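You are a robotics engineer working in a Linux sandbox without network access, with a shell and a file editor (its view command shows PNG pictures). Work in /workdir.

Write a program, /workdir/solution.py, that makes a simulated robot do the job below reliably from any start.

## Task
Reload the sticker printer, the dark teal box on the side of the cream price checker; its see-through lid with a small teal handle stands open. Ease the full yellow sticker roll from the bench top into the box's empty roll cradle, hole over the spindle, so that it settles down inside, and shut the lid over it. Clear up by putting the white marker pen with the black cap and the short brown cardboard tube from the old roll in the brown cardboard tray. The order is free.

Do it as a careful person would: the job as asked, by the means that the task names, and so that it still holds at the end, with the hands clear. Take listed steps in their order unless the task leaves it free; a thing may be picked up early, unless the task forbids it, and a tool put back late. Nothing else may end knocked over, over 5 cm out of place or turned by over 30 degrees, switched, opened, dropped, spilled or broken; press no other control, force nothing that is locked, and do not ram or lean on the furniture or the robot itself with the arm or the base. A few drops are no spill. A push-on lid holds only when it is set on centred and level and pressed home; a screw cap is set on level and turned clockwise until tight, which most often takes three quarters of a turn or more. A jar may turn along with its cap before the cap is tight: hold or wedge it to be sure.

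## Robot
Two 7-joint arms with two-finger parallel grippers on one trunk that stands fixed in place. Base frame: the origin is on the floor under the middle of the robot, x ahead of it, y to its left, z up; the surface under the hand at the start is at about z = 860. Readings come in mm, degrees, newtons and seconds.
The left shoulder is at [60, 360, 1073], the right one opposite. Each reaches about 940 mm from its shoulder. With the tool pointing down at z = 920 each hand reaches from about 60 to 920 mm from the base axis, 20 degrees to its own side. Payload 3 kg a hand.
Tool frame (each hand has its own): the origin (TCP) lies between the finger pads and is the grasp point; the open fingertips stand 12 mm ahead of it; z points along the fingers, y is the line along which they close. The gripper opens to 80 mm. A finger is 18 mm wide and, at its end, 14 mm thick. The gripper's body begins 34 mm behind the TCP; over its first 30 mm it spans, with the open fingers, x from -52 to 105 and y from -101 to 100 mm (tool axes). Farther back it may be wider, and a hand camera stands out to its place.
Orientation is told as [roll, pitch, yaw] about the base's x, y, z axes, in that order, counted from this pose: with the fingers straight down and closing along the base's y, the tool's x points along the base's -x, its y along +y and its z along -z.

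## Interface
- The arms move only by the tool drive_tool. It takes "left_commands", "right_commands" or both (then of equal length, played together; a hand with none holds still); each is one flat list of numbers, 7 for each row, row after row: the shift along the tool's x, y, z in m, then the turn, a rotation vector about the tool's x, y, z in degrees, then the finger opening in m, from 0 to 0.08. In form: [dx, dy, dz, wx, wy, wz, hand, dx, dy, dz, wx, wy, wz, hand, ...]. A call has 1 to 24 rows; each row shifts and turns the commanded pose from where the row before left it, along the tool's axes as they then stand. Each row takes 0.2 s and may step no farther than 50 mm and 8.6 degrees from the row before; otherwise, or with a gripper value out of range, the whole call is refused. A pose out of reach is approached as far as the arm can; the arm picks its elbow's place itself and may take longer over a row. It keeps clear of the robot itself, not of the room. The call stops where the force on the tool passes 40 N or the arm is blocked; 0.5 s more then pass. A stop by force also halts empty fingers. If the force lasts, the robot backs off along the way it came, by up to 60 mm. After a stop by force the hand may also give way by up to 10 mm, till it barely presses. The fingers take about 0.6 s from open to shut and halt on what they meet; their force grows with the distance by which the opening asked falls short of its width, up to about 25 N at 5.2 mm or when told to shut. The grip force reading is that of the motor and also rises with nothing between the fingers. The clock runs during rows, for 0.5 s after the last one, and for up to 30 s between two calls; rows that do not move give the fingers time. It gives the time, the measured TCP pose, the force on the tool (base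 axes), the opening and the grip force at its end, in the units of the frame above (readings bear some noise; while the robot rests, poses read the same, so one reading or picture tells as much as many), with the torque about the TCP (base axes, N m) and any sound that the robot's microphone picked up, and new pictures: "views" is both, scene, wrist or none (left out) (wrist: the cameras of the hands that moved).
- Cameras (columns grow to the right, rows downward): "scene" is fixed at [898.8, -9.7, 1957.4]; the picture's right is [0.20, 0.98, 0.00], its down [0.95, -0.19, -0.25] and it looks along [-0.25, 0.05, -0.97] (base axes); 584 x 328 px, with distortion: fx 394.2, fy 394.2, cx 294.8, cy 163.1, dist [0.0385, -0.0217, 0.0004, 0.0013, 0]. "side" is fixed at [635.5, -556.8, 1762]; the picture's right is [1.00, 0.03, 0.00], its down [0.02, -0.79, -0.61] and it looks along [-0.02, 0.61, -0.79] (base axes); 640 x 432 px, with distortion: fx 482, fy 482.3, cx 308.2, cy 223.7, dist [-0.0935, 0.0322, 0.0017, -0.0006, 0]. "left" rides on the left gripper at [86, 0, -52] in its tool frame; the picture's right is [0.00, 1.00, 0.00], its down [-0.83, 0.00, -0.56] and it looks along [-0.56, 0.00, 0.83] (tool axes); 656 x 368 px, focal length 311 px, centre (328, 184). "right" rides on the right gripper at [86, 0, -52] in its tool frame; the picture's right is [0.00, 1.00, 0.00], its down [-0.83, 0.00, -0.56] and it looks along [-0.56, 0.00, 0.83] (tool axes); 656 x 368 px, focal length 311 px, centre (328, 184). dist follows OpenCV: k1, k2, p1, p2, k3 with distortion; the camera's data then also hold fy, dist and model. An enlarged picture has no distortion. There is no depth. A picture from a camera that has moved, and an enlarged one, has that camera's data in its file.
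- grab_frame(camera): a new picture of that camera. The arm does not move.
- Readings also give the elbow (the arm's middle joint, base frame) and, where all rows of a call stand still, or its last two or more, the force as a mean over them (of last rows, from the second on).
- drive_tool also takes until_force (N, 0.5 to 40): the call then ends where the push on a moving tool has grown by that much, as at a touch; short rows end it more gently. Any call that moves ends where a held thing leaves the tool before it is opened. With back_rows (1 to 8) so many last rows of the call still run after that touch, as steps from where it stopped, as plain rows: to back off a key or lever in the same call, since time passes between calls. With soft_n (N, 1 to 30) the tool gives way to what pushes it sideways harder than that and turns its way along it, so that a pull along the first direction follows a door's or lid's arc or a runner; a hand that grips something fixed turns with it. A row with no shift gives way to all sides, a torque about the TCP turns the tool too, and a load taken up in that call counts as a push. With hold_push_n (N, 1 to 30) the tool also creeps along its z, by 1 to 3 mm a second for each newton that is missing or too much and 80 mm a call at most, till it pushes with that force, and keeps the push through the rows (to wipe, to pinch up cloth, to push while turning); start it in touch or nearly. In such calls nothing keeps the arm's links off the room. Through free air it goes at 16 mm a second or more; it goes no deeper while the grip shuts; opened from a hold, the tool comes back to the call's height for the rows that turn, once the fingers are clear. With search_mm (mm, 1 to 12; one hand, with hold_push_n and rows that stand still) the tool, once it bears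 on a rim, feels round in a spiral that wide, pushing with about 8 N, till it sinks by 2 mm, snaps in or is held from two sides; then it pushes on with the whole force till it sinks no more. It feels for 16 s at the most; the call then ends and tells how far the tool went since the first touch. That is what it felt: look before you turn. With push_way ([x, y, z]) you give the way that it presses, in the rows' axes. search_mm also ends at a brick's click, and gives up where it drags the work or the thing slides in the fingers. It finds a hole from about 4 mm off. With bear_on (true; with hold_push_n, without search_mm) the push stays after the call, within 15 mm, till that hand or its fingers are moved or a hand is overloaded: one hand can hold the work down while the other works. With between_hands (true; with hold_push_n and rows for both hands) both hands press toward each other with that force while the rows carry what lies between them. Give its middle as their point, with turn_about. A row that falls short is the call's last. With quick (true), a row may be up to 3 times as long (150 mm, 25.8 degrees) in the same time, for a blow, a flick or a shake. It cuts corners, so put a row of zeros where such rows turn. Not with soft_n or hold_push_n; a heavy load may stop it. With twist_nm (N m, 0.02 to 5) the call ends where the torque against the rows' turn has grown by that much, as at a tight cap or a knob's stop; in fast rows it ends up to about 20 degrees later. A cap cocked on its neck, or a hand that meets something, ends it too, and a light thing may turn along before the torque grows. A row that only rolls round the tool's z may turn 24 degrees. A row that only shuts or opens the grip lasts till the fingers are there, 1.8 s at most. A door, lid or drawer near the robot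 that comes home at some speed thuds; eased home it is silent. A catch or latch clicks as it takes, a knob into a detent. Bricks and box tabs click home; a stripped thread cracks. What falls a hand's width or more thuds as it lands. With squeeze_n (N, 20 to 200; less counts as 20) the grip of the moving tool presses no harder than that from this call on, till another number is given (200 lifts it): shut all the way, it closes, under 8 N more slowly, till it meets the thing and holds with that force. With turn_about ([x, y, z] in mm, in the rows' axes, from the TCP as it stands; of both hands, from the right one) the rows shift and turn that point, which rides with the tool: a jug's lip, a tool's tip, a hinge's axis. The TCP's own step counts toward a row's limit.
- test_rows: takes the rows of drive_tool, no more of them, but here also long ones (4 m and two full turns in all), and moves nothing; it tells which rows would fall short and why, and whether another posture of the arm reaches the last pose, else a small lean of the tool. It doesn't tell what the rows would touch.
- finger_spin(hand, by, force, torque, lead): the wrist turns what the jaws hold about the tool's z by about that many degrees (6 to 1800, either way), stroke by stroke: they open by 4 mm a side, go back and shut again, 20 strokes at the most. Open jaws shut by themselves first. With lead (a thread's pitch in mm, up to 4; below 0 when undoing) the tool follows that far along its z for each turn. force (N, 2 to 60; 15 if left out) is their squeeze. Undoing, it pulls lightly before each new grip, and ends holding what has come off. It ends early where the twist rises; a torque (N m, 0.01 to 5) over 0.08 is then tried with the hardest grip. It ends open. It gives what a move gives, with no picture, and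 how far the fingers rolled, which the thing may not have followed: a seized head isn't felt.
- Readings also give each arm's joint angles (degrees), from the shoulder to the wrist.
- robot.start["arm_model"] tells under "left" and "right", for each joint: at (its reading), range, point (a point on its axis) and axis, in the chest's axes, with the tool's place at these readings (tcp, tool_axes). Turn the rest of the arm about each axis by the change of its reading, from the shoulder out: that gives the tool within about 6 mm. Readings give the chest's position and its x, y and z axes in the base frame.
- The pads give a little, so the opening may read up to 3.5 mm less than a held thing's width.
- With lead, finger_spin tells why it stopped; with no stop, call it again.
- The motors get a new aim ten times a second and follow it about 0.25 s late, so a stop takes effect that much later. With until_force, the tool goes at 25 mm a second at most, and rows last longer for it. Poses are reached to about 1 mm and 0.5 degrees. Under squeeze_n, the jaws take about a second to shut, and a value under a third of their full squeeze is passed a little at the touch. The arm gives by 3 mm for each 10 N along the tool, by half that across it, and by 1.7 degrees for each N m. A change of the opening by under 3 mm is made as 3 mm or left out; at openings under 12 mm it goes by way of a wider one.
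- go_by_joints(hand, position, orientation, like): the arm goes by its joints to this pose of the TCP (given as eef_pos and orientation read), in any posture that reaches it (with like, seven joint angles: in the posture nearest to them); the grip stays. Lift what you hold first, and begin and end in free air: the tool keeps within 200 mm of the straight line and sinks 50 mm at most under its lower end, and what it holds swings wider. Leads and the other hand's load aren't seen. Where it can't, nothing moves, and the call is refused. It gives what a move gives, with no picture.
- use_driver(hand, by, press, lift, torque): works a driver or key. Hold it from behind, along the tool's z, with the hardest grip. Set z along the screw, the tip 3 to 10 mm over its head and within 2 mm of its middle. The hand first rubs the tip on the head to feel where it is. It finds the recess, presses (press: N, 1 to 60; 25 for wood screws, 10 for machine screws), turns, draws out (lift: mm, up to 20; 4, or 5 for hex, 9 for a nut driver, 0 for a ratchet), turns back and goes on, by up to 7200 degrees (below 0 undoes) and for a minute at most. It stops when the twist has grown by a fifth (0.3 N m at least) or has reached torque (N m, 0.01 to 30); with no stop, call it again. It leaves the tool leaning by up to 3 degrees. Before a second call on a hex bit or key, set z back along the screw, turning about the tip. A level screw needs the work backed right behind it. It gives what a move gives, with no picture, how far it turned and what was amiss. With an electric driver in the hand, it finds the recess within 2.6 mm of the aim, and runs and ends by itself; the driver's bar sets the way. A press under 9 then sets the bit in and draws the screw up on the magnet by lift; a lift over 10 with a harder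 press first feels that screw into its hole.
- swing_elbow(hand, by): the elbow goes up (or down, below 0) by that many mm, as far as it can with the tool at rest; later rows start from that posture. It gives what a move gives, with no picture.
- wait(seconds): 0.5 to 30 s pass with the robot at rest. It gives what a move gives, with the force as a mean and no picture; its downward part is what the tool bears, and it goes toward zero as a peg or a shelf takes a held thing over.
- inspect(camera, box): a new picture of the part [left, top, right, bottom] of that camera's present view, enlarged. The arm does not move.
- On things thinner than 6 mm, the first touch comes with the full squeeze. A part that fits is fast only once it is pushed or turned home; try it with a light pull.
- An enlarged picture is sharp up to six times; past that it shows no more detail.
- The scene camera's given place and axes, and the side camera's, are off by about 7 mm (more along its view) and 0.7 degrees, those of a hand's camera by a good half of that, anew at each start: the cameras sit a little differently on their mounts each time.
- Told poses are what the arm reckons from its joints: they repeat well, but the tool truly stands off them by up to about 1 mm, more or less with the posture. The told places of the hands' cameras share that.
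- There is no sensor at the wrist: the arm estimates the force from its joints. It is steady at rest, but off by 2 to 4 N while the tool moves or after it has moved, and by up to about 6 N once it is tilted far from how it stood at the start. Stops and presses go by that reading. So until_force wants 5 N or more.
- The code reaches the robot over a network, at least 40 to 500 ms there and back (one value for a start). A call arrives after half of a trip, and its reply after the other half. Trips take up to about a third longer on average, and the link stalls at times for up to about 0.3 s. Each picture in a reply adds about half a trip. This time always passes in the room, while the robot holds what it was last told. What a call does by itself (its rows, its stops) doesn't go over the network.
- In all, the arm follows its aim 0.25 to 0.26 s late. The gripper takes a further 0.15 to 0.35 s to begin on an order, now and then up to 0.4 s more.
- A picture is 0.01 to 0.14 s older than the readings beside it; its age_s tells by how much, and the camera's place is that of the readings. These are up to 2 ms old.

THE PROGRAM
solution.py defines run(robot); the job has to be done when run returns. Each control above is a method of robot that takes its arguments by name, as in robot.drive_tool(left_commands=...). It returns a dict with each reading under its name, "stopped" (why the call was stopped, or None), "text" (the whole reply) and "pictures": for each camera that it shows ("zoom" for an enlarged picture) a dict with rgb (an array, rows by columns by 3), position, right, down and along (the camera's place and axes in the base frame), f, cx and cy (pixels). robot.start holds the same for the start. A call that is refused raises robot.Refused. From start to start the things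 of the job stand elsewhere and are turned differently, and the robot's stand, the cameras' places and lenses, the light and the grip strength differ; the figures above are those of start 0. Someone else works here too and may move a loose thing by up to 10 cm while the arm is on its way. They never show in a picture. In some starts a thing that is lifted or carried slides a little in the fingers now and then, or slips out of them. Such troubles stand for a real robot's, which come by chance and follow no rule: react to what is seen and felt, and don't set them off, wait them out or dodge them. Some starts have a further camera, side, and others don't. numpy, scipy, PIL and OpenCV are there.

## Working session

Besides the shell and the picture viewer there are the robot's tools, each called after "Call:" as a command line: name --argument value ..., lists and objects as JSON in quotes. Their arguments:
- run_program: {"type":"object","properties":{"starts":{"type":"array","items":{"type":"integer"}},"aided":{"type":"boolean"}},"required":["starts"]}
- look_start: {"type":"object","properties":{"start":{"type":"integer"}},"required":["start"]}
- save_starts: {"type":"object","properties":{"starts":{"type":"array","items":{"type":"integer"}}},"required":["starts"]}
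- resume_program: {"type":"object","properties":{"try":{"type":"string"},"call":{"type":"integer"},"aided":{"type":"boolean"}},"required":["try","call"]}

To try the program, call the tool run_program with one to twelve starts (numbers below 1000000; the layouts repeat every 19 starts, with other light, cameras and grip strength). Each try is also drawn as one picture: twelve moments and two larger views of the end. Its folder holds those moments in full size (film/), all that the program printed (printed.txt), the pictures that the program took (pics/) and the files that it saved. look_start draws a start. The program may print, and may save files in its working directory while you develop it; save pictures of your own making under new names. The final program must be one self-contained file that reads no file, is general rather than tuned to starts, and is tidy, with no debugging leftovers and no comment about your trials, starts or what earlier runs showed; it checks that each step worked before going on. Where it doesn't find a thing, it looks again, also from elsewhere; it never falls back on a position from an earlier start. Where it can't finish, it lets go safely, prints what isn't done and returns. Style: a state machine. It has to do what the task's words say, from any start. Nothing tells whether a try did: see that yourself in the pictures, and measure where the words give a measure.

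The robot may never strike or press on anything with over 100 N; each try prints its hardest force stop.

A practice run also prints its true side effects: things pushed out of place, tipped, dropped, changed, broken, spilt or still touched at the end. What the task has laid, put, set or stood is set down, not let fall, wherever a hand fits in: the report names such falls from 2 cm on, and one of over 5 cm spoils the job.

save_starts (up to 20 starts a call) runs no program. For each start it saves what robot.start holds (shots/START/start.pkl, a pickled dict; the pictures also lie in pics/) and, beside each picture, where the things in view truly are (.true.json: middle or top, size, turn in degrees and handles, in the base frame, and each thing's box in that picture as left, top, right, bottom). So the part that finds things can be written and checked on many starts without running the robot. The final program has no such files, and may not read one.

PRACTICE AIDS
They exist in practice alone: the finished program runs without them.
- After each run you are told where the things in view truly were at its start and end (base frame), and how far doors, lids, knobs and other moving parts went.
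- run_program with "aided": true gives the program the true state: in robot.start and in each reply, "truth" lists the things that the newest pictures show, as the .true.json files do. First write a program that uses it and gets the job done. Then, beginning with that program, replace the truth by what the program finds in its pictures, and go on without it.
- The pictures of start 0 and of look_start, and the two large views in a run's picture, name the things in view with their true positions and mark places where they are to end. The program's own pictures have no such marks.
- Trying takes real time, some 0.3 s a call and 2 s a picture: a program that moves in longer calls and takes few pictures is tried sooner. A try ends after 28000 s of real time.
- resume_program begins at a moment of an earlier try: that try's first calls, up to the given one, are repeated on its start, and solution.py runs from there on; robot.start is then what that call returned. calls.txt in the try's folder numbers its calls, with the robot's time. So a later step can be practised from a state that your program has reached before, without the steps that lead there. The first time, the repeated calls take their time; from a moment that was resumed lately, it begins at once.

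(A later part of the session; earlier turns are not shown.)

View /workdir/dev/m1.png

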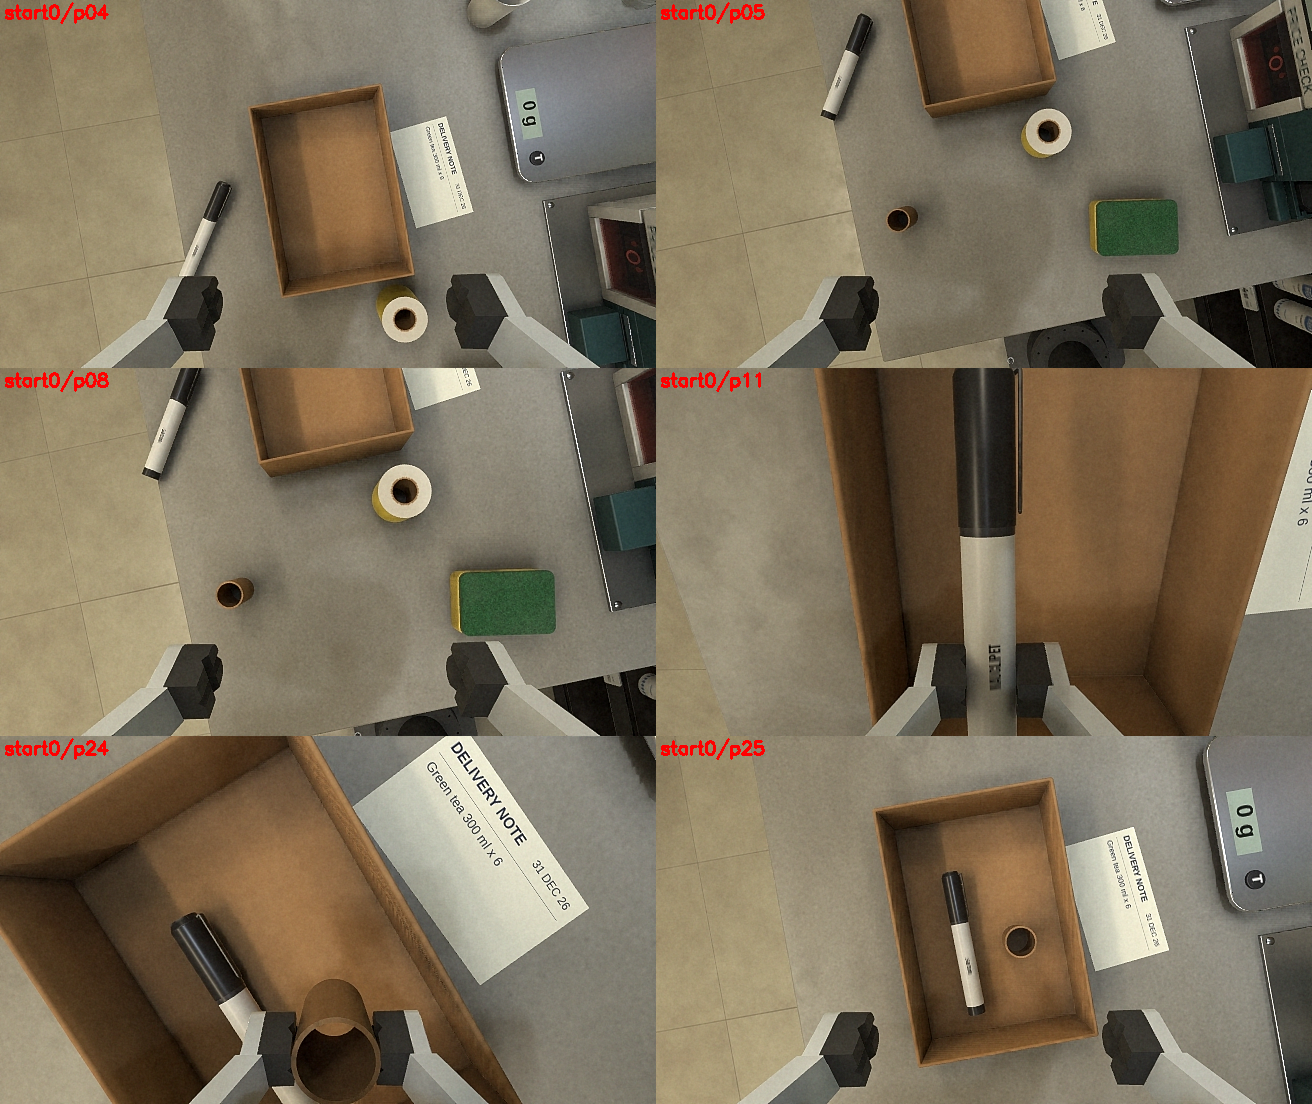

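```bash
cd /workdir/dev; wc -l src/*; cat src/a_head.py src/b_vision.py
```

```text
  188 src/a_head.py
  401 src/b_vision.py
  218 src/c_plan.py
  138 src/d_arm.py
  406 src/e_job.py
 1351 total
"""Reload the sticker printer and clear the marker pen and the old tube into the tray.

The hand cameras find everything.  A state machine (class Job) picks the next
open part of the job, does it, checks it and goes back to look again whenever
something was moved, slipped or did not work.  Lengths are mm, angles degrees.
"""
import itertools
from dataclasses import dataclass, replace
from functools import lru_cache

import cv2
import numpy as np
from scipy.ndimage import maximum_filter1d
from scipy.optimize import least_squares
from scipy.spatial.transform import Rotation

# ---------------------------------------------------------------- dimensions

BENCH = 860.0
UP = np.array([0.0, 0.0, 1.0])

CYLINDERS = {"roll": (26.0, 44.0), "tube": (13.5, 44.0), "pen": (9.0, 135.0)}  # radius, length
PEN_CAP, PEN_PLUG = 48.7, 8.2
PEN_CONTRASTS = np.array([0.6, 0.2, 0.12, 0.5, 0.5])  # least steps in brightness, see pen_contrasts
TRAY, TRAY_WALL = np.array([215.0, 150.0, 55.0]), 3.0
SPONGE = np.array([90.0, 60.0, 32.0])

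# The printer's frame lies on the bench under the spindle, x towards the buttons.
SPINDLE_RADIUS, SPINDLE_TOP = 9.0, 77.0
CRADLE_FLOOR, CRADLE_RIM = 45.0, 96.0
GREEN_BUTTON, RED_BUTTON = np.array([69.5, 7.0, 155.0]), np.array([125.5, 7.0, 155.0])
HINGE, LID_OPEN = np.array([0.0, -49.0, 99.0]), 105.0
HANDLE_ARM, HANDLE_LEAD = 95.7, 12.4  # the handle's bar: distance from the hinge, angle ahead of the lid
PRINTER_BLOCKS = (  # x from, x to, y from, y to, top
    (-90, 178, -62, 105, 4),      # base plate
    (-88, -37, -56, 62, 56),      # battery and its dock
    (-37, 37, -52, 58, 96),       # printer box
    (-29, 29, 58, 102, 32),       # sticker chute
    (37, 161, -52, 62, 156),      # price checker
    (-37, 37, -98, -47, 208),     # open lid
)

# Boxes (low corner, high corner) in the tool frame; a finger's y counts from its pad.
FINGER = (((-9, 0, -9), (9, 14, 10.5)), ((-10.5, 7, -36), (10.5, 25, -9)))
HAND = (
    ((-19, -102, -105), (19, 102, -34)),   # body
    ((-53, -16, -81), (-28, 16, -44)),     # counterweight
    ((66, -16, -84), (105, 16, -49)),      # camera
    ((-46, -46, -200), (46, 46, -105)),    # wrist
)
CAMERA_AT = np.array([86.0, 0.0, -52.0])
CAMERA_AXES = np.array([[0, 1, 0], [-0.827, 0, -0.5622], [-0.5622, 0, 0.827]])
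PAD_OUTLINE = np.array([  # a pad's outline as the hand's camera sees it
    [6.8, 10.3, 10.3], [6.8, -0.3, 10.2], [3.2, 0, 10.7], [2.7, 0, 8.7], [-1.8, 0, 10.8],
    [-5.7, 0, 9.6], [-7.6, 0, 5.1], [-3.6, 0, 0.3], [-7.4, 0, 0.0], [-7.5, 0, -6.1]])

SHOULDER = np.array([60.0, 360.0, 1073.0])  # the left one
FLANGE, WRIST_OFFSET, REACH = 207.0, 88.0, 710.0
WIND = (-22.0, 270.0)  # what the last joint allows, see wind()

GRIP_DEPTH = {"roll": -1.5, "tube": 7.0}  # the TCP below the top of a standing item
TIP_GAP = 2.0                             # the fingertips above the bench
RELEASE = 10.0                            # how much wider than an item the fingers open to let go
SLANT = {"roll": 22.0, "tube": 6.0, "pen": 30.0}  # how far off its resting pose an item may be let go
ROOM = {(10, 22): 0, (6, 16): 5, (4, 10): 14, (2, 8): 30}  # (gap to other things, spare opening): cost

OPEN, HOVER, TOUCH = 80.0, 45.0, 7.0      # opening; height from which the hand feels its way down; force (N)
SQUEEZE = {"roll": 200, "tube": 20, "pen": 200}
TILTS = np.arange(-25, 56, 5)
CAMERA_TILT = 34.0                        # the tilt at which the camera looks straight down
SEAT_HEADING, SEAT_TILT = -33.0, 45.0     # the hand passes between the price checker and the open lid
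LID_HEADING = -25.0
FINGERS_ON_RIM, FINGERS_ON_HANDLE = 13.5, 13.5  # the TCP above what the fingers then rest on
NUDGES = np.array([[0, 0], [0, 0], [2.5, 0], [-2.5, 0], [0, 2.5], [0, -2.5]])

REST = {"left": np.array([520.0, 360, 1220, 25, 0, 15]),
        "right": np.array([540.0, -180, 1230, -10, 0, 15])}  # its elbow keeps away from the shelves
CALIBRATION_POSES = np.array([[700, 90, 1060, 0, 0, 34], [640, 160, 1060, 0, 0, 34], [760, 20, 1100, 0, 0, 34.0]])
PRINTER_LOOKS = ((720, -230, 0), (760, -310, 0), (660, -160, 0), (820, -200, 0))
# In the printer's frame:
TRAY_LOOKS = ((240, 375, 0), (300, 400, 0), (160, 350, 0))
BENCH_LOOKS = ((30, 400, 0), (240, 450, 0), (60, 220, 0), (-70, 470, 0), (-40, 30, 0), (250, 220, 0))
WORK_AREA = np.array([[-190, -140], [450, 610]])
HANDY = np.array([30.0, 360.0, 0])

MOST_TRIES, MOST_STEPS = 7, 200
PARTS = {"roll": "the roll isn't in the cradle", "lid": "the lid isn't shut",
         "pen": "the pen isn't in the tray", "tube": "the tube isn't in the tray"}


# ------------------------------------------------------------------- helpers

def heading(angle):
    return np.array([np.cos(np.radians(angle)), np.sin(np.radians(angle)), 0.0])


def bearing(vector):
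    return float(np.degrees(np.arctan2(vector[1], vector[0])))


def wrap(angle):
    return (angle + 180.0) % 360.0 - 180.0


def about_z(angle):
    return np.column_stack([heading(angle), heading(angle + 90), UP])


def apart(a, b):
    """Distance between two places, seen from above."""
    return float(np.hypot(a[0] - b[0], a[1] - b[1]))


def ramp(values, zero, one):
    return np.clip((values - zero) / (one - zero), 0, 1)


def corners(low, high):
    return np.array(list(itertools.product(*zip(low, high))), float)


def circle(radius, count):
    angles = np.arange(count) * 2 * np.pi / count
    return radius * np.column_stack([np.cos(angles), np.sin(angles), np.zeros(count)])


def climb(score, start, steps, halvings=5):
    """Pattern search for a maximum; returns the place and its score."""
    best, steps = np.array(start, float), np.array(steps, float)
    top = score(best)
    for _ in range(halvings):
        for _ in range(12):
            trials = best + np.vstack([np.diag(steps), -np.diag(steps)])
            scores = [score(trial) for trial in trials]
            if max(scores) <= top:
                break
            best, top = trials[int(np.argmax(scores))], max(scores)
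        steps = steps / 2
    return best, top


@dataclass
class Block:
    """A box-like thing, or the printer: its foot point and heading."""
    foot: np.ndarray
    yaw: float

    def to_base(self, points):
        return np.asarray(points, float) @ about_z(self.yaw).T + self.foot

    def to_local(self, points):
        return (np.asarray(points, float) - self.foot) @ about_z(self.yaw)

    def box(self, size):
        return self.to_base(corners(size * [-0.5, -0.5, 0], size * [0.5, 0.5, 1]))


@dataclass
class Item:
    """The roll, the tube or the pen: a cylinder that stands or lies."""
    name: str
    centre: np.ndarray
    yaw: float = 0.0
    standing: bool = False

    @property
    def radius(self):
        return CYLINDERS[self.name][0]

    @property
    def length(self):
        return CYLINDERS[self.name][1]

    @property
    def axis(self):
        return UP if self.standing else heading(self.yaw)

    @property
    def half_height(self):
        return self.length / 2 if self.standing else self.radius

    def surface(self, rings=2):
        ring = circle(self.radius, 20)
        if not self.standing:
            ring = ring[:, ::-1] @ about_z(self.yaw).T
        steps = np.linspace(-0.5, 0.5, rings) * self.length
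        return self.centre + np.vstack([ring + step * self.axis for step in steps])


# -------------------------------------------------------------------- vision

@dataclass
class Mount:
    """How a hand camera differs from what the robot tells, and how it shows the bench's grey."""
    shift: np.ndarray
    twist: float
    grey: np.ndarray

    def from_tool(self, points):
        return ((points - CAMERA_AT) @ CAMERA_AXES.T - self.shift) @ about_z(self.twist)


class View:
    """A hand camera's picture with its geometry and its colours relative to the bench."""

    def __init__(self, picture, mount, gap):
        told = np.array([picture[key] for key in ("right", "down", "along")], float)
        self.origin = np.asarray(picture["position"], float) + mount.shift @ told
        self.axes = about_z(mount.twist).T @ told
        self.focal = picture["f"]
        self.middle = np.array([picture["cx"], picture["cy"]]) - 0.5
        rgb = cv2.GaussianBlur(np.asarray(picture["rgb"], np.float32), (0, 0), 0.8)
        self.rgb = (rgb / mount.grey + 0.04).astype(np.float32)
        self.light = np.log(self.rgb.mean(axis=2))
        self.red = np.log(self.rgb[..., 0] / self.rgb[..., 1])
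        self.blue = np.log(self.rgb[..., 2] / self.rgb[..., 1])
        self.clear = np.ones(self.light.shape, np.float32)
        for (low, high), side in itertools.product(FINGER, (1, -1)):
            finger = (corners(low, high) + [0, gap / 2, 0]) * [1, side, 1]
            self.clear *= 1 - self.fill(self.pixels(mount.from_tool(finger)), 3)

    @property
    def yellow(self):
        return ramp(-self.blue - 1.5 * self.red, 0.25, 0.45) * ramp(self.red, -0.2, -0.1)

    @property
    def brown(self):
        return ramp(self.red, 0.06, 0.14) * ramp(-self.blue, 0.08, 0.18) * (1 - self.yellow)

    @property
    def green(self):
        return ramp(-self.red, 0.2, 0.32) * ramp(-self.blue, 0.03, 0.12)

    @property
    def crimson(self):
        return ramp(self.red, 0.28, 0.42) * ramp(self.blue + 0.5 * self.red, 0.0, 0.1)

    def pixels(self, seen):
        return self.middle + self.focal * seen[..., :2] / np.maximum(seen[..., 2:], 1.0)

    def project(self, points):
        return self.pixels((points - self.origin) @ self.axes.T)

    def on_plane(self, pixels, height):
        flat = (np.asarray(pixels, float) - self.middle) / self.focal
        rays = flat @ self.axes[:2] + self.axes[2]
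        return self.origin + rays * (height - self.origin[2]) / np.minimum(rays[..., 2:], -1e-3)

    def fill(self, pixels, grow=0):
        """Mask of the pixels' convex hull."""
        mask = np.zeros(self.light.shape, np.uint8)
        cv2.fillConvexPoly(mask, cv2.convexHull(np.clip(pixels, -3000, 3000).round().astype(np.int32)), 1)
        return cv2.dilate(mask, np.ones((2 * grow + 1,) * 2, np.uint8))

    def without(self, shapes):
        """Mask of the pixels that show neither a finger nor one of these convex shapes."""
        mask = self.clear.copy()
        for shape in shapes:
            if ((shape - self.origin) @ self.axes[2]).min() > 5:
                mask *= 1 - self.fill(self.project(shape), 2)
        return mask

    def sample(self, image, points):
        """The image where the points show; NaN outside it and behind the fingers."""
        pixels = self.project(points)
        values = read(image, pixels)
        values[read(self.clear, pixels) < 0.99] = np.nan
        return values

    def shows(self, points, known):
        """Share of the points that fall on the mask of usable pixels."""
        return float(read(known, self.project(points)).mean())

    def blobs(self, mask, height, smallest, largest):
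        """Centres, on a level plane, of the mask's patches whose area there (mm2) is in range."""
        count, _, stats, middles = cv2.connectedComponentsWithStats((mask > 0.5).astype(np.uint8))
        found = []
        for label in sorted(range(1, count), key=lambda k: -stats[k, cv2.CC_STAT_AREA])[:40]:
            centre, right, below = self.on_plane(middles[label] + [[0, 0], [1, 0], [0, 1]], height)
            area = stats[label, cv2.CC_STAT_AREA] * np.linalg.norm(np.cross(right - centre, below - centre))
            if smallest <= area <= largest:
                found.append(centre)
        return found

    def seeds(self, mask, height, spacing, where):
        """Evenly spaced places on a level plane that the mask shows and `where` accepts."""
        places = self.on_plane(np.argwhere(mask * self.clear > 0.5)[:, ::-1], height)
        places = places[where(places)]
        cells = np.round(places[:, :2] / spacing).astype(np.int64) @ [100000, 1]
        return places[np.unique(cells, return_index=True)[1]]


def read(image, pixels, border=cv2.BORDER_CONSTANT):
    """Bilinear samples of an image at an array of pixel places."""
    flat = np.clip(pixels, -1e4, 1e4).reshape(-1, 2).astype(np.float32)
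    padded = np.vstack([flat, np.zeros((-len(flat) % 256, 2), np.float32)]).reshape(-1, 256, 2)
    values = cv2.remap(image, padded, None, cv2.INTER_LINEAR, borderMode=border)
    return values.reshape((-1,) + image.shape[2:])[:len(flat)].reshape(pixels.shape[:-1] + image.shape[2:])


def known_mean(values, least=0.3):
    """Mean along the last axis of what is in view; NaN where too little is."""
    seen = np.isfinite(values)
    mean = np.where(seen, values, 0).sum(axis=-1) / np.maximum(seen.sum(axis=-1), 1)
    return np.where(seen.mean(axis=-1) >= least, mean, np.nan)


def calibrate(picture, gap):
    """The camera's mount, from where its own finger pads show over the bench, and how well they fit."""
    rgb = np.asarray(picture["rgb"], np.float32)
    height, width = rgb.shape[:2]
    middle = rgb[:height * 2 // 3, width // 4:width * 3 // 4].reshape(-1, 3) + 1
    tint = np.log(middle[:, [0, 2]] / middle[:, [1]])
    odd = np.abs(tint - np.median(tint, axis=0)).max(axis=1)
    grey = np.median(middle[odd <= np.percentile(odd, 40)], axis=0)
    view = View(picture, Mount(np.zeros(3), 0.0, grey), gap)
    blend = np.linspace(0.2, 0.8, 3)[:, None, None]
    edges = np.array([(PAD_OUTLINE + [0, gap / 2, 0]) * [1, side, 1] for side in (1, -1)])

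    def contrast(guess, light, reach):
        outline = view.pixels(Mount(guess[:3], guess[3], grey).from_tool(edges))
        along = np.diff(outline, axis=1)
        normal = along[..., ::-1] * np.array([[[-1, 1]], [[1, -1]]]) / np.linalg.norm(along, axis=2, keepdims=True)
        points = outline[:, :-1] + blend[..., None] * along
        outside, inside = (read(light, points + k * normal, cv2.BORDER_REPLICATE) for k in (reach, -reach))
        return float(np.tanh(outside - inside).mean())

    soft = cv2.GaussianBlur(view.light, (0, 0), 2.5)
    grid = itertools.product(np.arange(-9, 9.1, 1.5), np.arange(-9, 9.1, 1.5), np.arange(-9, 9.1, 3), [0])
    start = max((np.array(guess) for guess in grid), key=lambda guess: contrast(guess, soft, 3))
    start, _ = climb(lambda guess: contrast(guess, soft, 3), start, [1, 1, 2, 0.4], 2)
    best, score = climb(lambda guess: contrast(guess, view.light, 1.2), start, [0.5, 0.5, 1, 0.2])
    return Mount(best[:3], best[3], grey), score


def fit_outline(view, weight, shape, starts, steps, tether=0.0):
    """Pose at which a convex shape covers most weight (+1 its colour, -1 others, 0 unknown).

    The tether holds it to the first start.  Returns the pose, the weight per covered pixel
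    and the share of the shape that is in sight.
    """
    sums = np.cumsum(np.pad(weight, 1), axis=1).astype(np.float32)
    blend = ((np.arange(24) + 0.5) / 24)[:, None, None]

    def outline(pose):
        return cv2.convexHull(view.project(shape(pose)).astype(np.float32))[:, 0]

    def covered(pose):
        hull = outline(pose)
        sides = np.roll(hull, -1, axis=0) - hull
        rows = read(sums, hull + blend * sides + [0.5, 1], cv2.BORDER_REPLICATE)
        return float(rows.mean(axis=0) @ sides[:, 1] - tether * np.abs(np.subtract(pose, starts[0])).sum())

    fits = [climb(covered, start, steps) for start in sorted(starts, key=covered, reverse=True)[:3]]
    pose, total = max(fits, key=lambda fit: fit[1])
    area = max(cv2.contourArea(outline(pose)), 1.0)
    return pose, total / area, float(((weight != 0) * view.fill(outline(pose))).sum()) / area


def fit_disc(view, centre, radius, height_sd=0.01):
    """Centre of a bright level disc from its edge, or None if the edge isn't that circle."""
    spokes, guess = circle(1.0, 72), np.array(centre, float)
    for reach in (0.3, 0.15, 0.1):
        span = radius + max(reach * radius, 2.5) * np.linspace(-1, 1, 41)
        profile = view.sample(view.rgb, guess + spokes[:, None] * span[:, None])[..., 2]
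        slope = profile[:, :-4] - profile[:, 4:]
        whole = np.isfinite(slope).all(axis=1)
        if whole.sum() < 20:
            return None
        slope = np.maximum(slope[whole] - 0.7 * slope[whole].max(axis=1, keepdims=True), 0) + 1e-9
        edge = slope @ span[2:-2] / slope.sum(axis=1)
        rays = guess + spokes[whole] * edge[:, None] - view.origin

        def misses(trial):
            points = view.origin + rays * (trial[2] - view.origin[2]) / rays[:, 2:]
            return np.linalg.norm(points - trial, axis=1) - radius

        guess = least_squares(lambda trial: np.append(misses(trial), (trial[2] - centre[2]) / height_sd),
                              guess, loss="cauchy", f_scale=0.5).x
    return guess if (np.abs(misses(guess)) < 1.3).mean() > 0.65 else None


def find_spindle(view, near):
    """Centre of the spindle's bright top in the dark cradle, close to where it is expected."""
    shifts = np.array(list(itertools.product(np.arange(-12, 13, 2), np.arange(-12, 13, 2), [0])))
    places = (near + shifts)[:, None]
    contrast = (known_mean(view.sample(view.light, places + circle(SPINDLE_RADIUS - 2.5, 12)), 0.9)
                - known_mean(view.sample(view.light, places + circle(SPINDLE_RADIUS + 3.5, 12)), 0.9))
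    contrast = np.nan_to_num(contrast)
    if contrast.max() < 0.45:
        return None
    return fit_disc(view, places[contrast.argmax(), 0], SPINDLE_RADIUS)


def find_printer(view):
    """The printer's frame, from the price checker's two buttons and, where it shows, the spindle."""
    height = BENCH + GREEN_BUTTON[2]
    pitch = np.linalg.norm(RED_BUTTON - GREEN_BUTTON)
    pairs = [(green, red) for green in view.blobs(view.green * view.clear, height, 150, 800)
             for red in view.blobs(view.crimson * view.clear, height, 150, 800)
             if abs(apart(green, red) - pitch) < 6
             and known_mean(view.sample(view.light, (green + red) / 2 + circle(8, 8))) > -0.2]
    if not pairs:
        return None
    green, red = min(pairs, key=lambda pair: abs(apart(*pair) - pitch))
    yaw = bearing(red - green)
    printer = Block(green - about_z(yaw) @ GREEN_BUTTON, yaw)
    spindle = find_spindle(view, printer.foot + SPINDLE_TOP * UP)
    if spindle is None:
        return printer
    yaw = bearing((green + red) / 2 - spindle) - bearing(GREEN_BUTTON + RED_BUTTON)
    return Block(np.array([spindle[0], spindle[1], BENCH]), yaw)


def block_at(pose):
    return Block(np.array([pose[0], pose[1], BENCH]), pose[2])


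def find_block(view, colour, size, where):
    """The tray or the sponge, by its colour, where the whole of it shows."""
    area = size[0] * size[1]
    for centre in view.blobs(colour * view.clear, BENCH + size[2] / 2, 0.7 * area, 3 * area):
        if where(centre):
            starts = [(centre[0], centre[1], yaw) for yaw in range(-90, 90, 15)]
            pose, cover, sight = fit_outline(view, (2 * colour - 1) * view.clear, lambda p: block_at(p).box(size),
                                             starts, (12, 12, 6))
            if sight > 0.9 and cover > 0.55 and in_picture(view, block_at(pose).box(size)):
                return block_at(pose)
    return None


def in_picture(view, points):
    return view.shows(points, np.ones_like(view.clear)) > 0.99


def follow_tray(view, tray, hidden):
    """The tray's place checked against the part of it that shows; None if it has been moved."""
    known = view.without(hidden)
    box = tray.box(TRAY)
    if ((box - view.origin) @ view.axes[2]).min() < 20 or (known * view.fill(view.project(box))).mean() < 0.03:
        return tray
    pose, cover, sight = fit_outline(view, (2 * view.brown - 1) * known, lambda p: block_at(p).box(TRAY),
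                                     [(tray.foot[0], tray.foot[1], tray.yaw)], (4, 4, 1), tether=60.0)
    stayed = apart(pose, tray.foot) < 8 and abs(pose[2] - tray.yaw) < 4 and cover > 0.5 * sight
    return block_at(pose) if stayed else None


def fit_item(view, name, weight, near, standing, floor=BENCH):
    """The roll or the tube, standing or lying, by its outline; with the share of it that has its colour."""
    def item(pose):
        upright = Item(name, np.zeros(3), pose[2], standing)
        return replace(upright, centre=np.array([pose[0], pose[1], floor + upright.half_height]))

    starts = [(near[0], near[1], yaw) for yaw in ([0] if standing else range(0, 180, 15))]
    pose, cover, sight = fit_outline(view, weight, lambda p: item(p).surface(), starts, (5, 5, 0 if standing else 8))
    return item(pose), cover / max(sight, 0.7)


def hole_depth(view, item):
    """How much darker the middle of a standing item's top is than its surroundings; NaN if out of sight."""
    top = item.centre + item.half_height * UP
    around = known_mean(view.sample(view.light, top + circle(item.radius + 6, 16)))
    return float(around - known_mean(view.sample(view.light, top + circle(5, 8)), 0.9))


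def find_tube(view, known, where):
    """The brown tube on the bench, standing or lying."""
    brown = view.brown * known
    closed = cv2.morphologyEx(brown, cv2.MORPH_CLOSE, np.ones((3, 3), np.uint8))
    for contour in cv2.findContours((closed > 0.5).astype(np.uint8), cv2.RETR_EXTERNAL, cv2.CHAIN_APPROX_SIMPLE)[0]:
        brown = np.maximum(brown, view.fill(contour[:, 0]) * ramp(view.light, -0.8, -1.1) * known)
    best, top = None, 0.55
    for centre in view.blobs(brown, BENCH + 20, 250, 3500)[:6]:
        if not where(centre):
            continue
        tube, fit = fit_item(view, "tube", (2 * brown - 1) * known, centre, True)
        if fit < 0.5 or hole_depth(view, tube) < 0.7:
            tube, fit = fit_item(view, "tube", (2 * brown - 1) * known, centre, False)
        if fit > top:
            best, top = tube, fit
    return best


def find_tube_in_tray(view, tray):
    """The tube in the tray, by its dark hole."""
    length = CYLINDERS["tube"][1]
    places = tray.to_base(grid(np.arange(-92, 93, 2), np.arange(-60, 61, 2), [TRAY_WALL + length]))[:, None]
    around = np.nan_to_num(view.sample(view.light, places + circle(17, 12)), nan=-9.0).min(axis=1)
    depth = np.nan_to_num(around - known_mean(view.sample(view.light, places + circle(7, 8))))
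    if depth.max() < 0.3:
        return None
    return Item("tube", places[depth.argmax(), 0] - length / 2 * UP, standing=True)


def find_roll_top(view, height, where, height_sd=0.01):
    """Centre of the standing roll's top, a white ring round a brown hole, at about this height."""
    places = view.seeds((view.light < -0.25) | (view.brown > 0.5), height, 2.5, where)[:, None]
    if not len(places):
        return None
    blue = view.light + view.blue
    ring = view.sample(blue, places + circle(20, 16))
    inward = np.sort(np.nan_to_num(ring - view.sample(blue, places + circle(9, 16)), nan=9.0), axis=1)[:, 1]
    outward = known_mean(np.minimum(ring - view.sample(blue, places + circle(31, 16)), 0.4))
    tint = known_mean(np.abs(view.sample(view.blue, places + circle(20, 16))))
    core = known_mean(view.sample(view.brown, places + circle(12, 16)))
    likely = (inward > 0.25) & (outward > 0.12) & (tint < 0.15) & (core > 0.12)
    if not likely.any():
        return None
    best = np.where(likely, np.minimum(inward, 0.8) + outward + core, 0).argmax()
    return fit_disc(view, places[best, 0], CYLINDERS["roll"][0], height_sd)


def find_roll(view, known, where):
    """The yellow roll on the bench, standing or lying."""
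    length = CYLINDERS["roll"][1]
    top = find_roll_top(view, BENCH + length, where)
    if top is not None:
        return Item("roll", top - length / 2 * UP, standing=True)
    yellow = view.yellow * known
    for centre in view.blobs(yellow, BENCH + 26, 1200, 5000):
        if where(centre):
            end = ramp(view.light, 0.1, 0.3) * (1 - yellow)
            roll, fit = fit_item(view, "roll", (2 * yellow - 1 + 0.9 * end) * known, centre, False)
            if fit > 0.5:
                return roll
    return None


def pen_contrasts(view, centres, yaws):
    """For each pen pose, the steps in brightness between its cap, barrel and plug and what is beside them."""
    radius, length = CYLINDERS["pen"]
    tip, neck, foot = length / 2, length / 2 - PEN_CAP, PEN_PLUG - length / 2
    axis = np.column_stack([np.cos(np.radians(yaws)), np.sin(np.radians(yaws)), 0 * yaws])
    aside = np.cross(axis, view.origin - centres)
    aside /= np.linalg.norm(aside, axis=1, keepdims=True)
    frames = np.stack([axis, aside, np.cross(aside, axis)], axis=1)

    def patch(along, across):
        local = [(a, b, np.sqrt(max(radius ** 2 - b ** 2, 0))) for a in along for b in across]
        return known_mean(view.sample(view.light, centres[:, None] + np.array(local) @ frames))

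    on_cap, on_barrel = np.linspace(neck + 4, tip - 5, 5), np.linspace(foot + 4, neck - 4, 6)
    inner, outer = (3.5 - radius, radius - 3.5), (-radius - 3, radius + 3)
    cap, barrel = patch(on_cap, inner), patch(on_barrel, inner)
    return np.column_stack([
        barrel - cap,
        patch(on_cap, outer) - cap,
        barrel - patch(on_barrel, outer),
        patch((neck - 3,), inner) - patch((neck + 3,), inner),
        patch((foot + 3,), inner) - patch((foot - 3,), inner),
    ])


def fit_pen(view, pen):
    """The pen close to this pose, or None; one of its ends may be out of sight."""
    def moved(shifts):
        along, front, rear = shifts
        centre = pen.centre + about_z(pen.yaw) @ [along, (2 * front + rear) / 3, 0]
        return Item("pen", centre, pen.yaw + np.degrees((front - rear) / (0.6 * pen.length)))

    def contrasts(shifts):
        trial = moved(shifts)
        return pen_contrasts(view, trial.centre[None], np.array([trial.yaw]))[0]

    weights = np.isfinite(contrasts(np.zeros(3))) * np.array([1, 1, 2, 1, 1])
    best, _ = climb(lambda shifts: np.nan_to_num(contrasts(shifts)) @ weights, np.zeros(3), (3, 4, 4), 4)
    found = contrasts(best)
    if np.isnan(found[2]) or np.isnan(found[3:]).all() or (found < PEN_CONTRASTS).any():
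        return None
    return moved(best)


def find_pen(view, known, where, floor=BENCH):
    """The pen, by its black cap, white barrel and black plug; its yaw points to the cap."""
    radius, length = CYLINDERS["pen"]
    dark = (view.light < -0.5) & (view.brown < 0.5) & (view.green < 0.5)
    caps = view.seeds(dark * known, floor + radius, 4.0, where)
    if not len(caps):
        return None
    darker = (known_mean(view.sample(view.light, caps[:, None] + circle(20, 12)))
              - known_mean(view.sample(view.light, caps[:, None] + circle(3, 4))))
    caps = caps[np.argsort(-np.nan_to_num(darker))[:600]]
    turns = np.arange(0, 360, 5.0)
    centres = (caps[:, None] - (length - PEN_CAP) / 2 * circle(1.0, len(turns))).reshape(-1, 3)
    yaws = np.tile(turns, len(caps))
    contrasts = np.nan_to_num(pen_contrasts(view, centres, yaws), nan=-1.0)
    score = np.minimum(contrasts, 0.8).sum(axis=1) * (contrasts > PEN_CONTRASTS / 2).all(axis=1)
    fits = (fit_pen(view, Item("pen", centres[k], yaws[k])) for k in np.argsort(-score)[:8] if score[k] > 0)
    return next((pen for pen in fits if pen is not None), None)
```

```bash
cd /workdir/dev; cat src/c_plan.py src/d_arm.py
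```

```text
# ------------------------------------------------------------------ planning
# A pose is [x, y, z, heading, lean, tilt]: the fingers tilt from straight down towards the heading,
# where the camera is, and the whole hand leans sideways about it.

def axes_of(poses):
    angles = np.asarray(poses, float)[..., 3:] * [1, 1, -1]
    return Rotation.from_euler("ZXY", angles, degrees=True).as_matrix() * [1, -1, -1]


def raised(pose, height):
    return pose + np.array([0, 0, height, 0, 0, 0])


def grid(*ranges):
    return np.stack(np.meshgrid(*ranges, indexing="ij"), axis=-1).reshape(-1, len(ranges)).astype(float)


def skin(low, high, spacing):
    """Points on the faces of a box."""
    points = grid(*(np.linspace(a, b, int(np.ceil((b - a) / spacing)) + 1) for a, b in zip(low, high)))
    return points[((points == low) | (points == high)).any(axis=1)]


@lru_cache(maxsize=None)
def hand_points(opening):
    finger = np.vstack([skin(low, high, 5) for low, high in FINGER]) + [0, opening / 2, 0]
    body = [skin(low, high, spacing) for (low, high), spacing in zip(HAND, (8, 8, 8, 16))]
    return np.vstack([finger, finger * [1, -1, 1], *body])


def stretch(side, poses):
    """Least distance from the shoulder to the wrist's centre."""
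    fingers = axes_of(poses)[..., 2]
    flange = poses[..., :3] - FLANGE * fingers - SHOULDER * [1, side, 1]
    along = (flange * fingers).sum(axis=-1)
    return np.hypot(along, np.sqrt((flange ** 2).sum(axis=-1) - along ** 2) - WRIST_OFFSET)


def wind(side, poses):
    """How far the hand is turned outward from the line of the arm."""
    line = np.degrees(np.arctan2(poses[..., 1] - side * SHOULDER[1], poses[..., 0] - SHOULDER[0]))
    return side * (poses[..., 3] - line)


def strain(side, poses):
    """Cost of awkward poses; infinite beyond the arm's reach."""
    far, turned = stretch(side, poses), wind(side, poses)
    cost = 0.3 * np.maximum(far - REACH + 25, 0) + 0.03 * np.abs(turned) + 0.1 * np.maximum(turned - 200, 0)
    return np.where((far < REACH) & (turned > WIND[0]) & (turned < WIND[1]), cost, np.inf)


class Relief:
    """The height of everything on the bench, on a grid."""
    CELL, LOW, SIZE = 2.0, np.array([300.0, -760.0]), (700, 500)

    def __init__(self, shapes, target=()):
        self.others, self.target, self.grown = self.draw(shapes), self.draw(target), {}

    def draw(self, shapes):
        heights = np.full(self.SIZE, BENCH, np.float32)
        for shape in sorted(shapes, key=lambda points: points[:, 2].max()):
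            cells = np.round((shape[:, :2] - self.LOW) / self.CELL * 16).astype(np.int32)
            cv2.fillConvexPoly(heights, cv2.convexHull(cells), float(shape[:, 2].max()), shift=4)
        return heights

    def heights(self, margin):
        if margin not in self.grown:
            disc = cv2.getStructuringElement(cv2.MORPH_ELLIPSE, (2 * int(margin / self.CELL) + 1,) * 2)
            grown = cv2.dilate(self.others, disc)
            self.grown[margin] = np.maximum(grown + margin / 2 * (grown > BENCH + 2 * TRAY_WALL), self.target)
        return self.grown[margin]

    def lowest(self, poses, points, margin):
        """For each pose, the TCP height at which these points of the tool come down on something."""
        heights, result = self.heights(margin), [np.zeros(0)]
        for first in range(0, len(poses), 200):
            some = poses[first:first + 200]
            offsets = (axes_of(some) @ points.T).astype(np.float32)
            cells = (offsets[:, :2] + (some[:, :2] - self.LOW)[..., None].astype(np.float32)) / self.CELL + 0.5
            columns, rows = (np.clip(cells[:, k].astype(np.int32), 0, self.SIZE[1 - k] - 1) for k in (0, 1))
            result.append((heights[rows, columns] - offsets[:, 2]).max(axis=1))
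        return np.concatenate(result)


@dataclass
class Load:
    """An item as it sits between the fingers, in the tool frame."""
    name: str
    centre: np.ndarray
    axis: np.ndarray

    @property
    def width(self):
        return 2 * CYLINDERS[self.name][0]

    def points(self):
        radius, length = CYLINDERS[self.name]
        ring = circle(radius, 16)[:, [0, 1]] @ np.array([np.cross(self.axis, [0, 1, 0]), [0, 1, 0]])
        steps = np.linspace(-0.5, 0.5, int(length / 7) + 2) * length
        return self.centre + np.vstack([ring + step * self.axis for step in steps])

    def landed(self, pose, floor):
        """The item as it will rest when it is let go at this pose."""
        axes = axes_of(pose)
        axis = axes @ self.axis
        item = Item(self.name, pose[:3] + axes @ self.centre, bearing(axis), self.name != "pen" and abs(axis[2]) > 0.8)
        return replace(item, centre=np.append(item.centre[:2], floor + item.half_height))


@dataclass
class Grasp:
    pose: np.ndarray
    opening: float
    load: Load
    cost: float


def grasp_poses(side, item, tilts):
    """Poses round an item, the angle by which the closing fingers will turn it, and their costs."""
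    if item.standing:
        facing, tilt = grid(np.arange(-300, 300, 10), tilts).T
        lean = skew = along = 0 * tilt
    else:
        slim = item.name == "pen"
        offsets = (-52, -42, -30, -15, 0, 15, 30, 42, 52) if slim else (-12, 0, 12)
        skews, leans = (np.arange(-40, 41, 10), np.arange(-12, 13, 4)) if slim else ((-10, 0, 10), (0,))
        half_turns, skew, along, lean, tilt = grid(range(-2, 3), skews, offsets, leans, tilts).T
        facing = wrap(item.yaw) + 180 * half_turns + skew
    poses = np.column_stack([item.centre + along[:, None] * heading(item.yaw), facing, lean, tilt])
    if item.standing:
        poses[:, 2] += item.length / 2 - GRIP_DEPTH[item.name]
    cost = strain(side, poses) + 0.016 * skew ** 2 + 0.004 * along ** 2 + 0.17 * lean ** 2 + 0.08 * np.abs(tilt - 25)
    order = np.argsort(cost)[:np.isfinite(cost).sum()]
    return poses[order], skew[order], cost[order]


def in_hand(item, pose, skew):
    """The item in the tool frame once the fingers have closed on it and squared it up."""
    axes, squared = axes_of(pose), about_z(skew)
    centre = squared @ (item.centre - pose[:3]) @ axes
    axis = squared @ item.axis @ axes * [1, 0, 1]
    return Load(item.name, centre * [1, 0, 1], axis / np.linalg.norm(axis))


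def plan_grasps(side, item, shapes, tilts):
    """Ways to come straight down on an item and take it, the best first."""
    relief, others = Relief(shapes, [item.surface()]), Relief(shapes)
    poses, skews, costs = grasp_poses(side, item, tilts)
    widths = (2 * item.radius + 18 * np.abs(np.sin(np.radians(skews)))) / np.cos(np.radians(skews))
    grasps, untried = [], np.ones(len(poses), bool)
    for (margin, spare), penalty in ROOM.items():
        untried &= costs + penalty < min([grasp.cost for grasp in grasps], default=np.inf) + 25
        openings = np.minimum(2 * np.ceil((widths + spare - np.abs(poses[:, 4]) * spare / 30) / 2), 80)
        for opening in np.unique(openings[untried]):
            chosen = np.flatnonzero(untried & (openings == opening))
            trials, hand = poses[chosen], hand_points(opening)
            tips = (axes_of(trials)[:, 2] @ hand[hand[:, 2] > 5].T).min(axis=1)
            trials[:, 2] = np.maximum(trials[:, 2], BENCH + TIP_GAP - tips)
            free = relief.lowest(trials, hand, margin) <= trials[:, 2] - 1
            for k, pose in zip(chosen[free], trials[free]):
                load = in_hand(item, pose, skews[k])
                if not skews[k] or others.lowest(pose[None], load.points(), 4)[0] < pose[2] + 12:
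                    grasps.append(Grasp(pose, opening, load, costs[k] + penalty))
                    untried[k] = False
    return sorted(grasps, key=lambda grasp: grasp.cost)


class Spots:
    """The poses at which a hand may let go of an item over some places."""

    def __init__(self, side, name, places, costs, shapes):
        self.side, self.floor, self.relief = side, places[0, 2], Relief(shapes)
        turns = grid(side * np.arange(-60, 241, 15), [0], np.arange(-20, 56, 5))
        poses = np.column_stack([np.repeat(places + 40 * UP, len(turns), axis=0), np.tile(turns, (len(places), 1))])
        reached = np.isfinite(strain(side, poses))
        self.poses, self.costs = poses[reached], np.repeat(costs, len(turns))[reached]
        self.upward = axes_of(self.poses)[:, 2]
        self.hand_needs = self.relief.lowest(self.poses, hand_points(2 * CYLINDERS[name][0] + RELEASE), 6) + TIP_GAP

    def best(self, load, upright):
        """The pose from which this load comes to rest most gently, and its cost."""
        radius, length = CYLINDERS[load.name]
        points = load.points()
        rise = np.minimum(np.abs(self.upward @ load.axis), 1)
        slant = np.degrees(np.arccos(rise) if upright else np.arcsin(rise))
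        touch = self.floor - (self.upward @ points.T).min(axis=1)
        poses = self.poses.copy()
        poses[:, 2] = np.maximum(self.hand_needs, touch)
        fall = poses[:, 2] + self.upward @ load.centre - self.floor - (length / 2 if upright else radius)
        cost = self.costs + strain(self.side, poses) + 0.1 * slant + 0.5 * fall + 2 * np.maximum(fall - 14, 0)
        if upright:
            cost += 1.5 * slant + 2 * (poses[:, 2] - touch)
        cost[(slant > SLANT[load.name]) | (fall > 40)] = np.inf
        order = np.argsort(cost)[:min(1200, np.isfinite(cost).sum())]
        room = np.full(len(order), np.inf)
        for margin, penalty in ((6, 14), (12, 4), (20, 0)):
            room[self.relief.lowest(poses[order], points[::3], margin) <= touch[order] + 1] = penalty
        if not np.isfinite(room).any():
            return None, np.inf
        best = np.argmin(cost[order] + room)
        return poses[order[best]], cost[order[best]] + room[best]


def plan_transfers(grasps, spots, upright):
    """Pairs of a grasp and a pose to let go at, the best first."""
    plans, known = [], {}
    for grasp in grasps:
        seat = tuple(np.round(np.append(grasp.load.centre / 6, grasp.load.axis * 20)))
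        if len(known) >= 60 or grasp.cost > min([plan[0] for plan in plans], default=np.inf) - 2:
            break
        if seat not in known:
            known[seat] = spots.best(grasp.load, upright)
            release, cost = known[seat]
            if release is not None:
                plans.append((grasp.cost + cost, grasp, release))
    return [plan[1:] for plan in sorted(plans, key=lambda plan: plan[0])]


# -------------------------------------------------------------------- motion

class Mishap(Exception):
    """A step did not work; the job looks again and retries."""


class Arm:
    """One arm: its pose, its fingers, its camera and what it holds."""

    def __init__(self, robot, name):
        self.robot, self.name, self.side = robot, name, 1 if name == "left" else -1
        self.mount = self.load = self.rest_joints = None
        self.opening, self.heard = OPEN, ""
        self.note(robot.start, np.array([[0, 0, 0, 180.0 * self.side, 0, 0]]))

    def note(self, reply, path):
        """Takes in the readings after a move along this path."""
        self.gap, self.joints = reply[self.name + "_finger_gap"], reply[self.name + "_joint angles"]
        self.heard += str(reply.get("heard") or "")
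        axes = Rotation.from_euler("xyz", reply[self.name + "_orientation"], degrees=True).as_matrix() * [-1, 1, -1]
        angles = Rotation.from_matrix(axes * [1, -1, -1]).as_euler("ZXY", degrees=True) * [1, 1, -1]
        near = path[np.abs(wrap(path[:, 3] - angles[0])).argmin(), 3]
        angles[0] = near + wrap(angles[0] - near)
        self.measured = np.append(reply[self.name + "_eef_pos"], angles)
        arrived = not reply.get("stopped") and (np.abs(self.measured - path[-1]) < [1.2] * 3 + [0.7] * 3).all()
        self.pose = path[-1].copy() if arrived else self.measured.copy()

    def rows(self, path):
        poses = np.vstack([self.pose, path])
        axes = axes_of(poses)
        shifts = np.einsum("ni,nij->nj", np.diff(poses[:, :3], axis=0), axes[:-1]) / 1000
        turns = Rotation.from_matrix(axes[:-1].transpose(0, 2, 1) @ axes[1:]).as_rotvec(degrees=True)
        return {self.name + "_commands":
                np.column_stack([shifts, turns, np.full(len(path), self.opening / 1000)]).ravel().tolist()}

    def drive(self, *targets, step=40.0, **options):
        """Straight moves through the targets; returns why the arm stopped early, or None."""
        path = [self.pose]
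        for target in targets:
            change = target - path[-1]
            count = max(np.linalg.norm(change[:3]) / step, np.abs(change[3:]).sum() / 8.0, 1)
            path.extend(np.linspace(path[-1], target, int(np.ceil(count)) + 1)[1:])
        for first in range(1, len(path), 24):
            part = np.array(path[first:first + 24])
            reply = self.robot.drive_tool(**self.rows(part), **options)
            self.note(reply, np.vstack([self.pose, part]))
            if reply["stopped"]:
                return reply["stopped"]
        return None

    def move(self, *targets, step=40.0):
        """A move through free air, which has to arrive."""
        for _ in range(3):
            stopped = self.drive(*targets, step=step)
            self.check_hold()
            if stopped:
                raise Mishap(f"the {self.name} arm was stopped: {stopped}")
            if np.array_equal(self.pose, targets[-1]):
                return
            targets = targets[-1:]
        if (np.abs(self.pose - targets[-1]) > 3).any():
            raise Mishap(f"the {self.name} arm fell short")

    def reachable(self, pose):
        """The pose, drawn in towards the shoulder as far as the arm's reach needs."""
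        pose = pose.copy()
        inward = -heading(bearing(pose[:3] - SHOULDER * [1, self.side, 1]))
        pose[:3] += 1.1 * max(stretch(self.side, pose) - REACH, 0) * inward
        return pose

    def route(self, start, target, relief, load):
        """A way to the target that passes over everything on the bench, and no higher than it has to."""
        count = int(max(apart(start, target) / 30, np.abs(target - start)[3:].sum() / 8)) + 1
        way = np.linspace(start, target, count + 1)
        way[1:-1] = np.reshape([self.reachable(pose) for pose in way[1:-1]], (-1, 6))
        points = hand_points(OPEN) if load is None else np.vstack([hand_points(load.width), load.points()])
        way[:, 2] = np.maximum(way[:, 2], maximum_filter1d(relief.lowest(way, points, 14) + 18, 3))
        return way

    def travel(self, target, relief):
        way = self.route(self.pose, target, relief, self.load)
        if way[0, 2] > self.pose[2] + 5:
            self.move(way[0], step=25)
        self.move(*way[1:], step=40 if self.load else 48)
        if way[-1, 2] > target[2]:
            self.move(target, step=25)

    def can_follow(self, way):
        some = np.array(way)[np.unique(np.linspace(0, len(way) - 1, 24).round().astype(int))]
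        try:
            return "fall short" not in self.robot.test_rows(**self.rows(some))["text"]
        except self.robot.Refused:
            return False

    def rest(self, relief):
        """Back to the resting pose, out of the other arm's way, and to its first posture there."""
        home = REST[self.name]
        if np.abs(self.pose - home).max() > 3:
            self.travel(home, relief)
        if self.rest_joints is None:
            self.rest_joints = self.joints
        elif np.abs(np.subtract(self.joints, self.rest_joints)).max() > 12:
            self.unwind(home)

    def unwind(self, pose):
        angles = Rotation.from_matrix(axes_of(pose) * [-1, 1, -1]).as_euler("xyz", degrees=True)
        try:
            self.note(self.robot.go_by_joints(hand=self.name, position=pose[:3].tolist(), orientation=angles.tolist(),
                                              like=list(self.rest_joints)), pose[None])
        except self.robot.Refused:
            pass

    def fingers(self, opening, **options):
        self.opening = opening
        self.drive(self.pose, **options)

    def holds(self, name):
        width = 2 * CYLINDERS[name][0]
        return 0.7 * width < self.gap < width + 3

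    def check_hold(self):
        if self.load is not None and not self.holds(self.load.name):
            name, self.load = self.load.name, None
            raise Mishap(f"the {name} slipped out of the fingers")

    def picture(self):
        return self.robot.grab_frame(camera=self.name)["pictures"][self.name]

    def view(self):
        return View(self.picture(), self.mount, self.gap)

    def above(self, place, height):
        """A pose from which the camera looks straight down on this place."""
        pose = np.array([0, 0, 0, 0.7 * bearing(place - SHOULDER * [1, self.side, 1]), 0, CAMERA_TILT])
        pose[:3] = np.append(place[:2], BENCH + height) - axes_of(pose) @ CAMERA_AT
        return self.reachable(pose)
```

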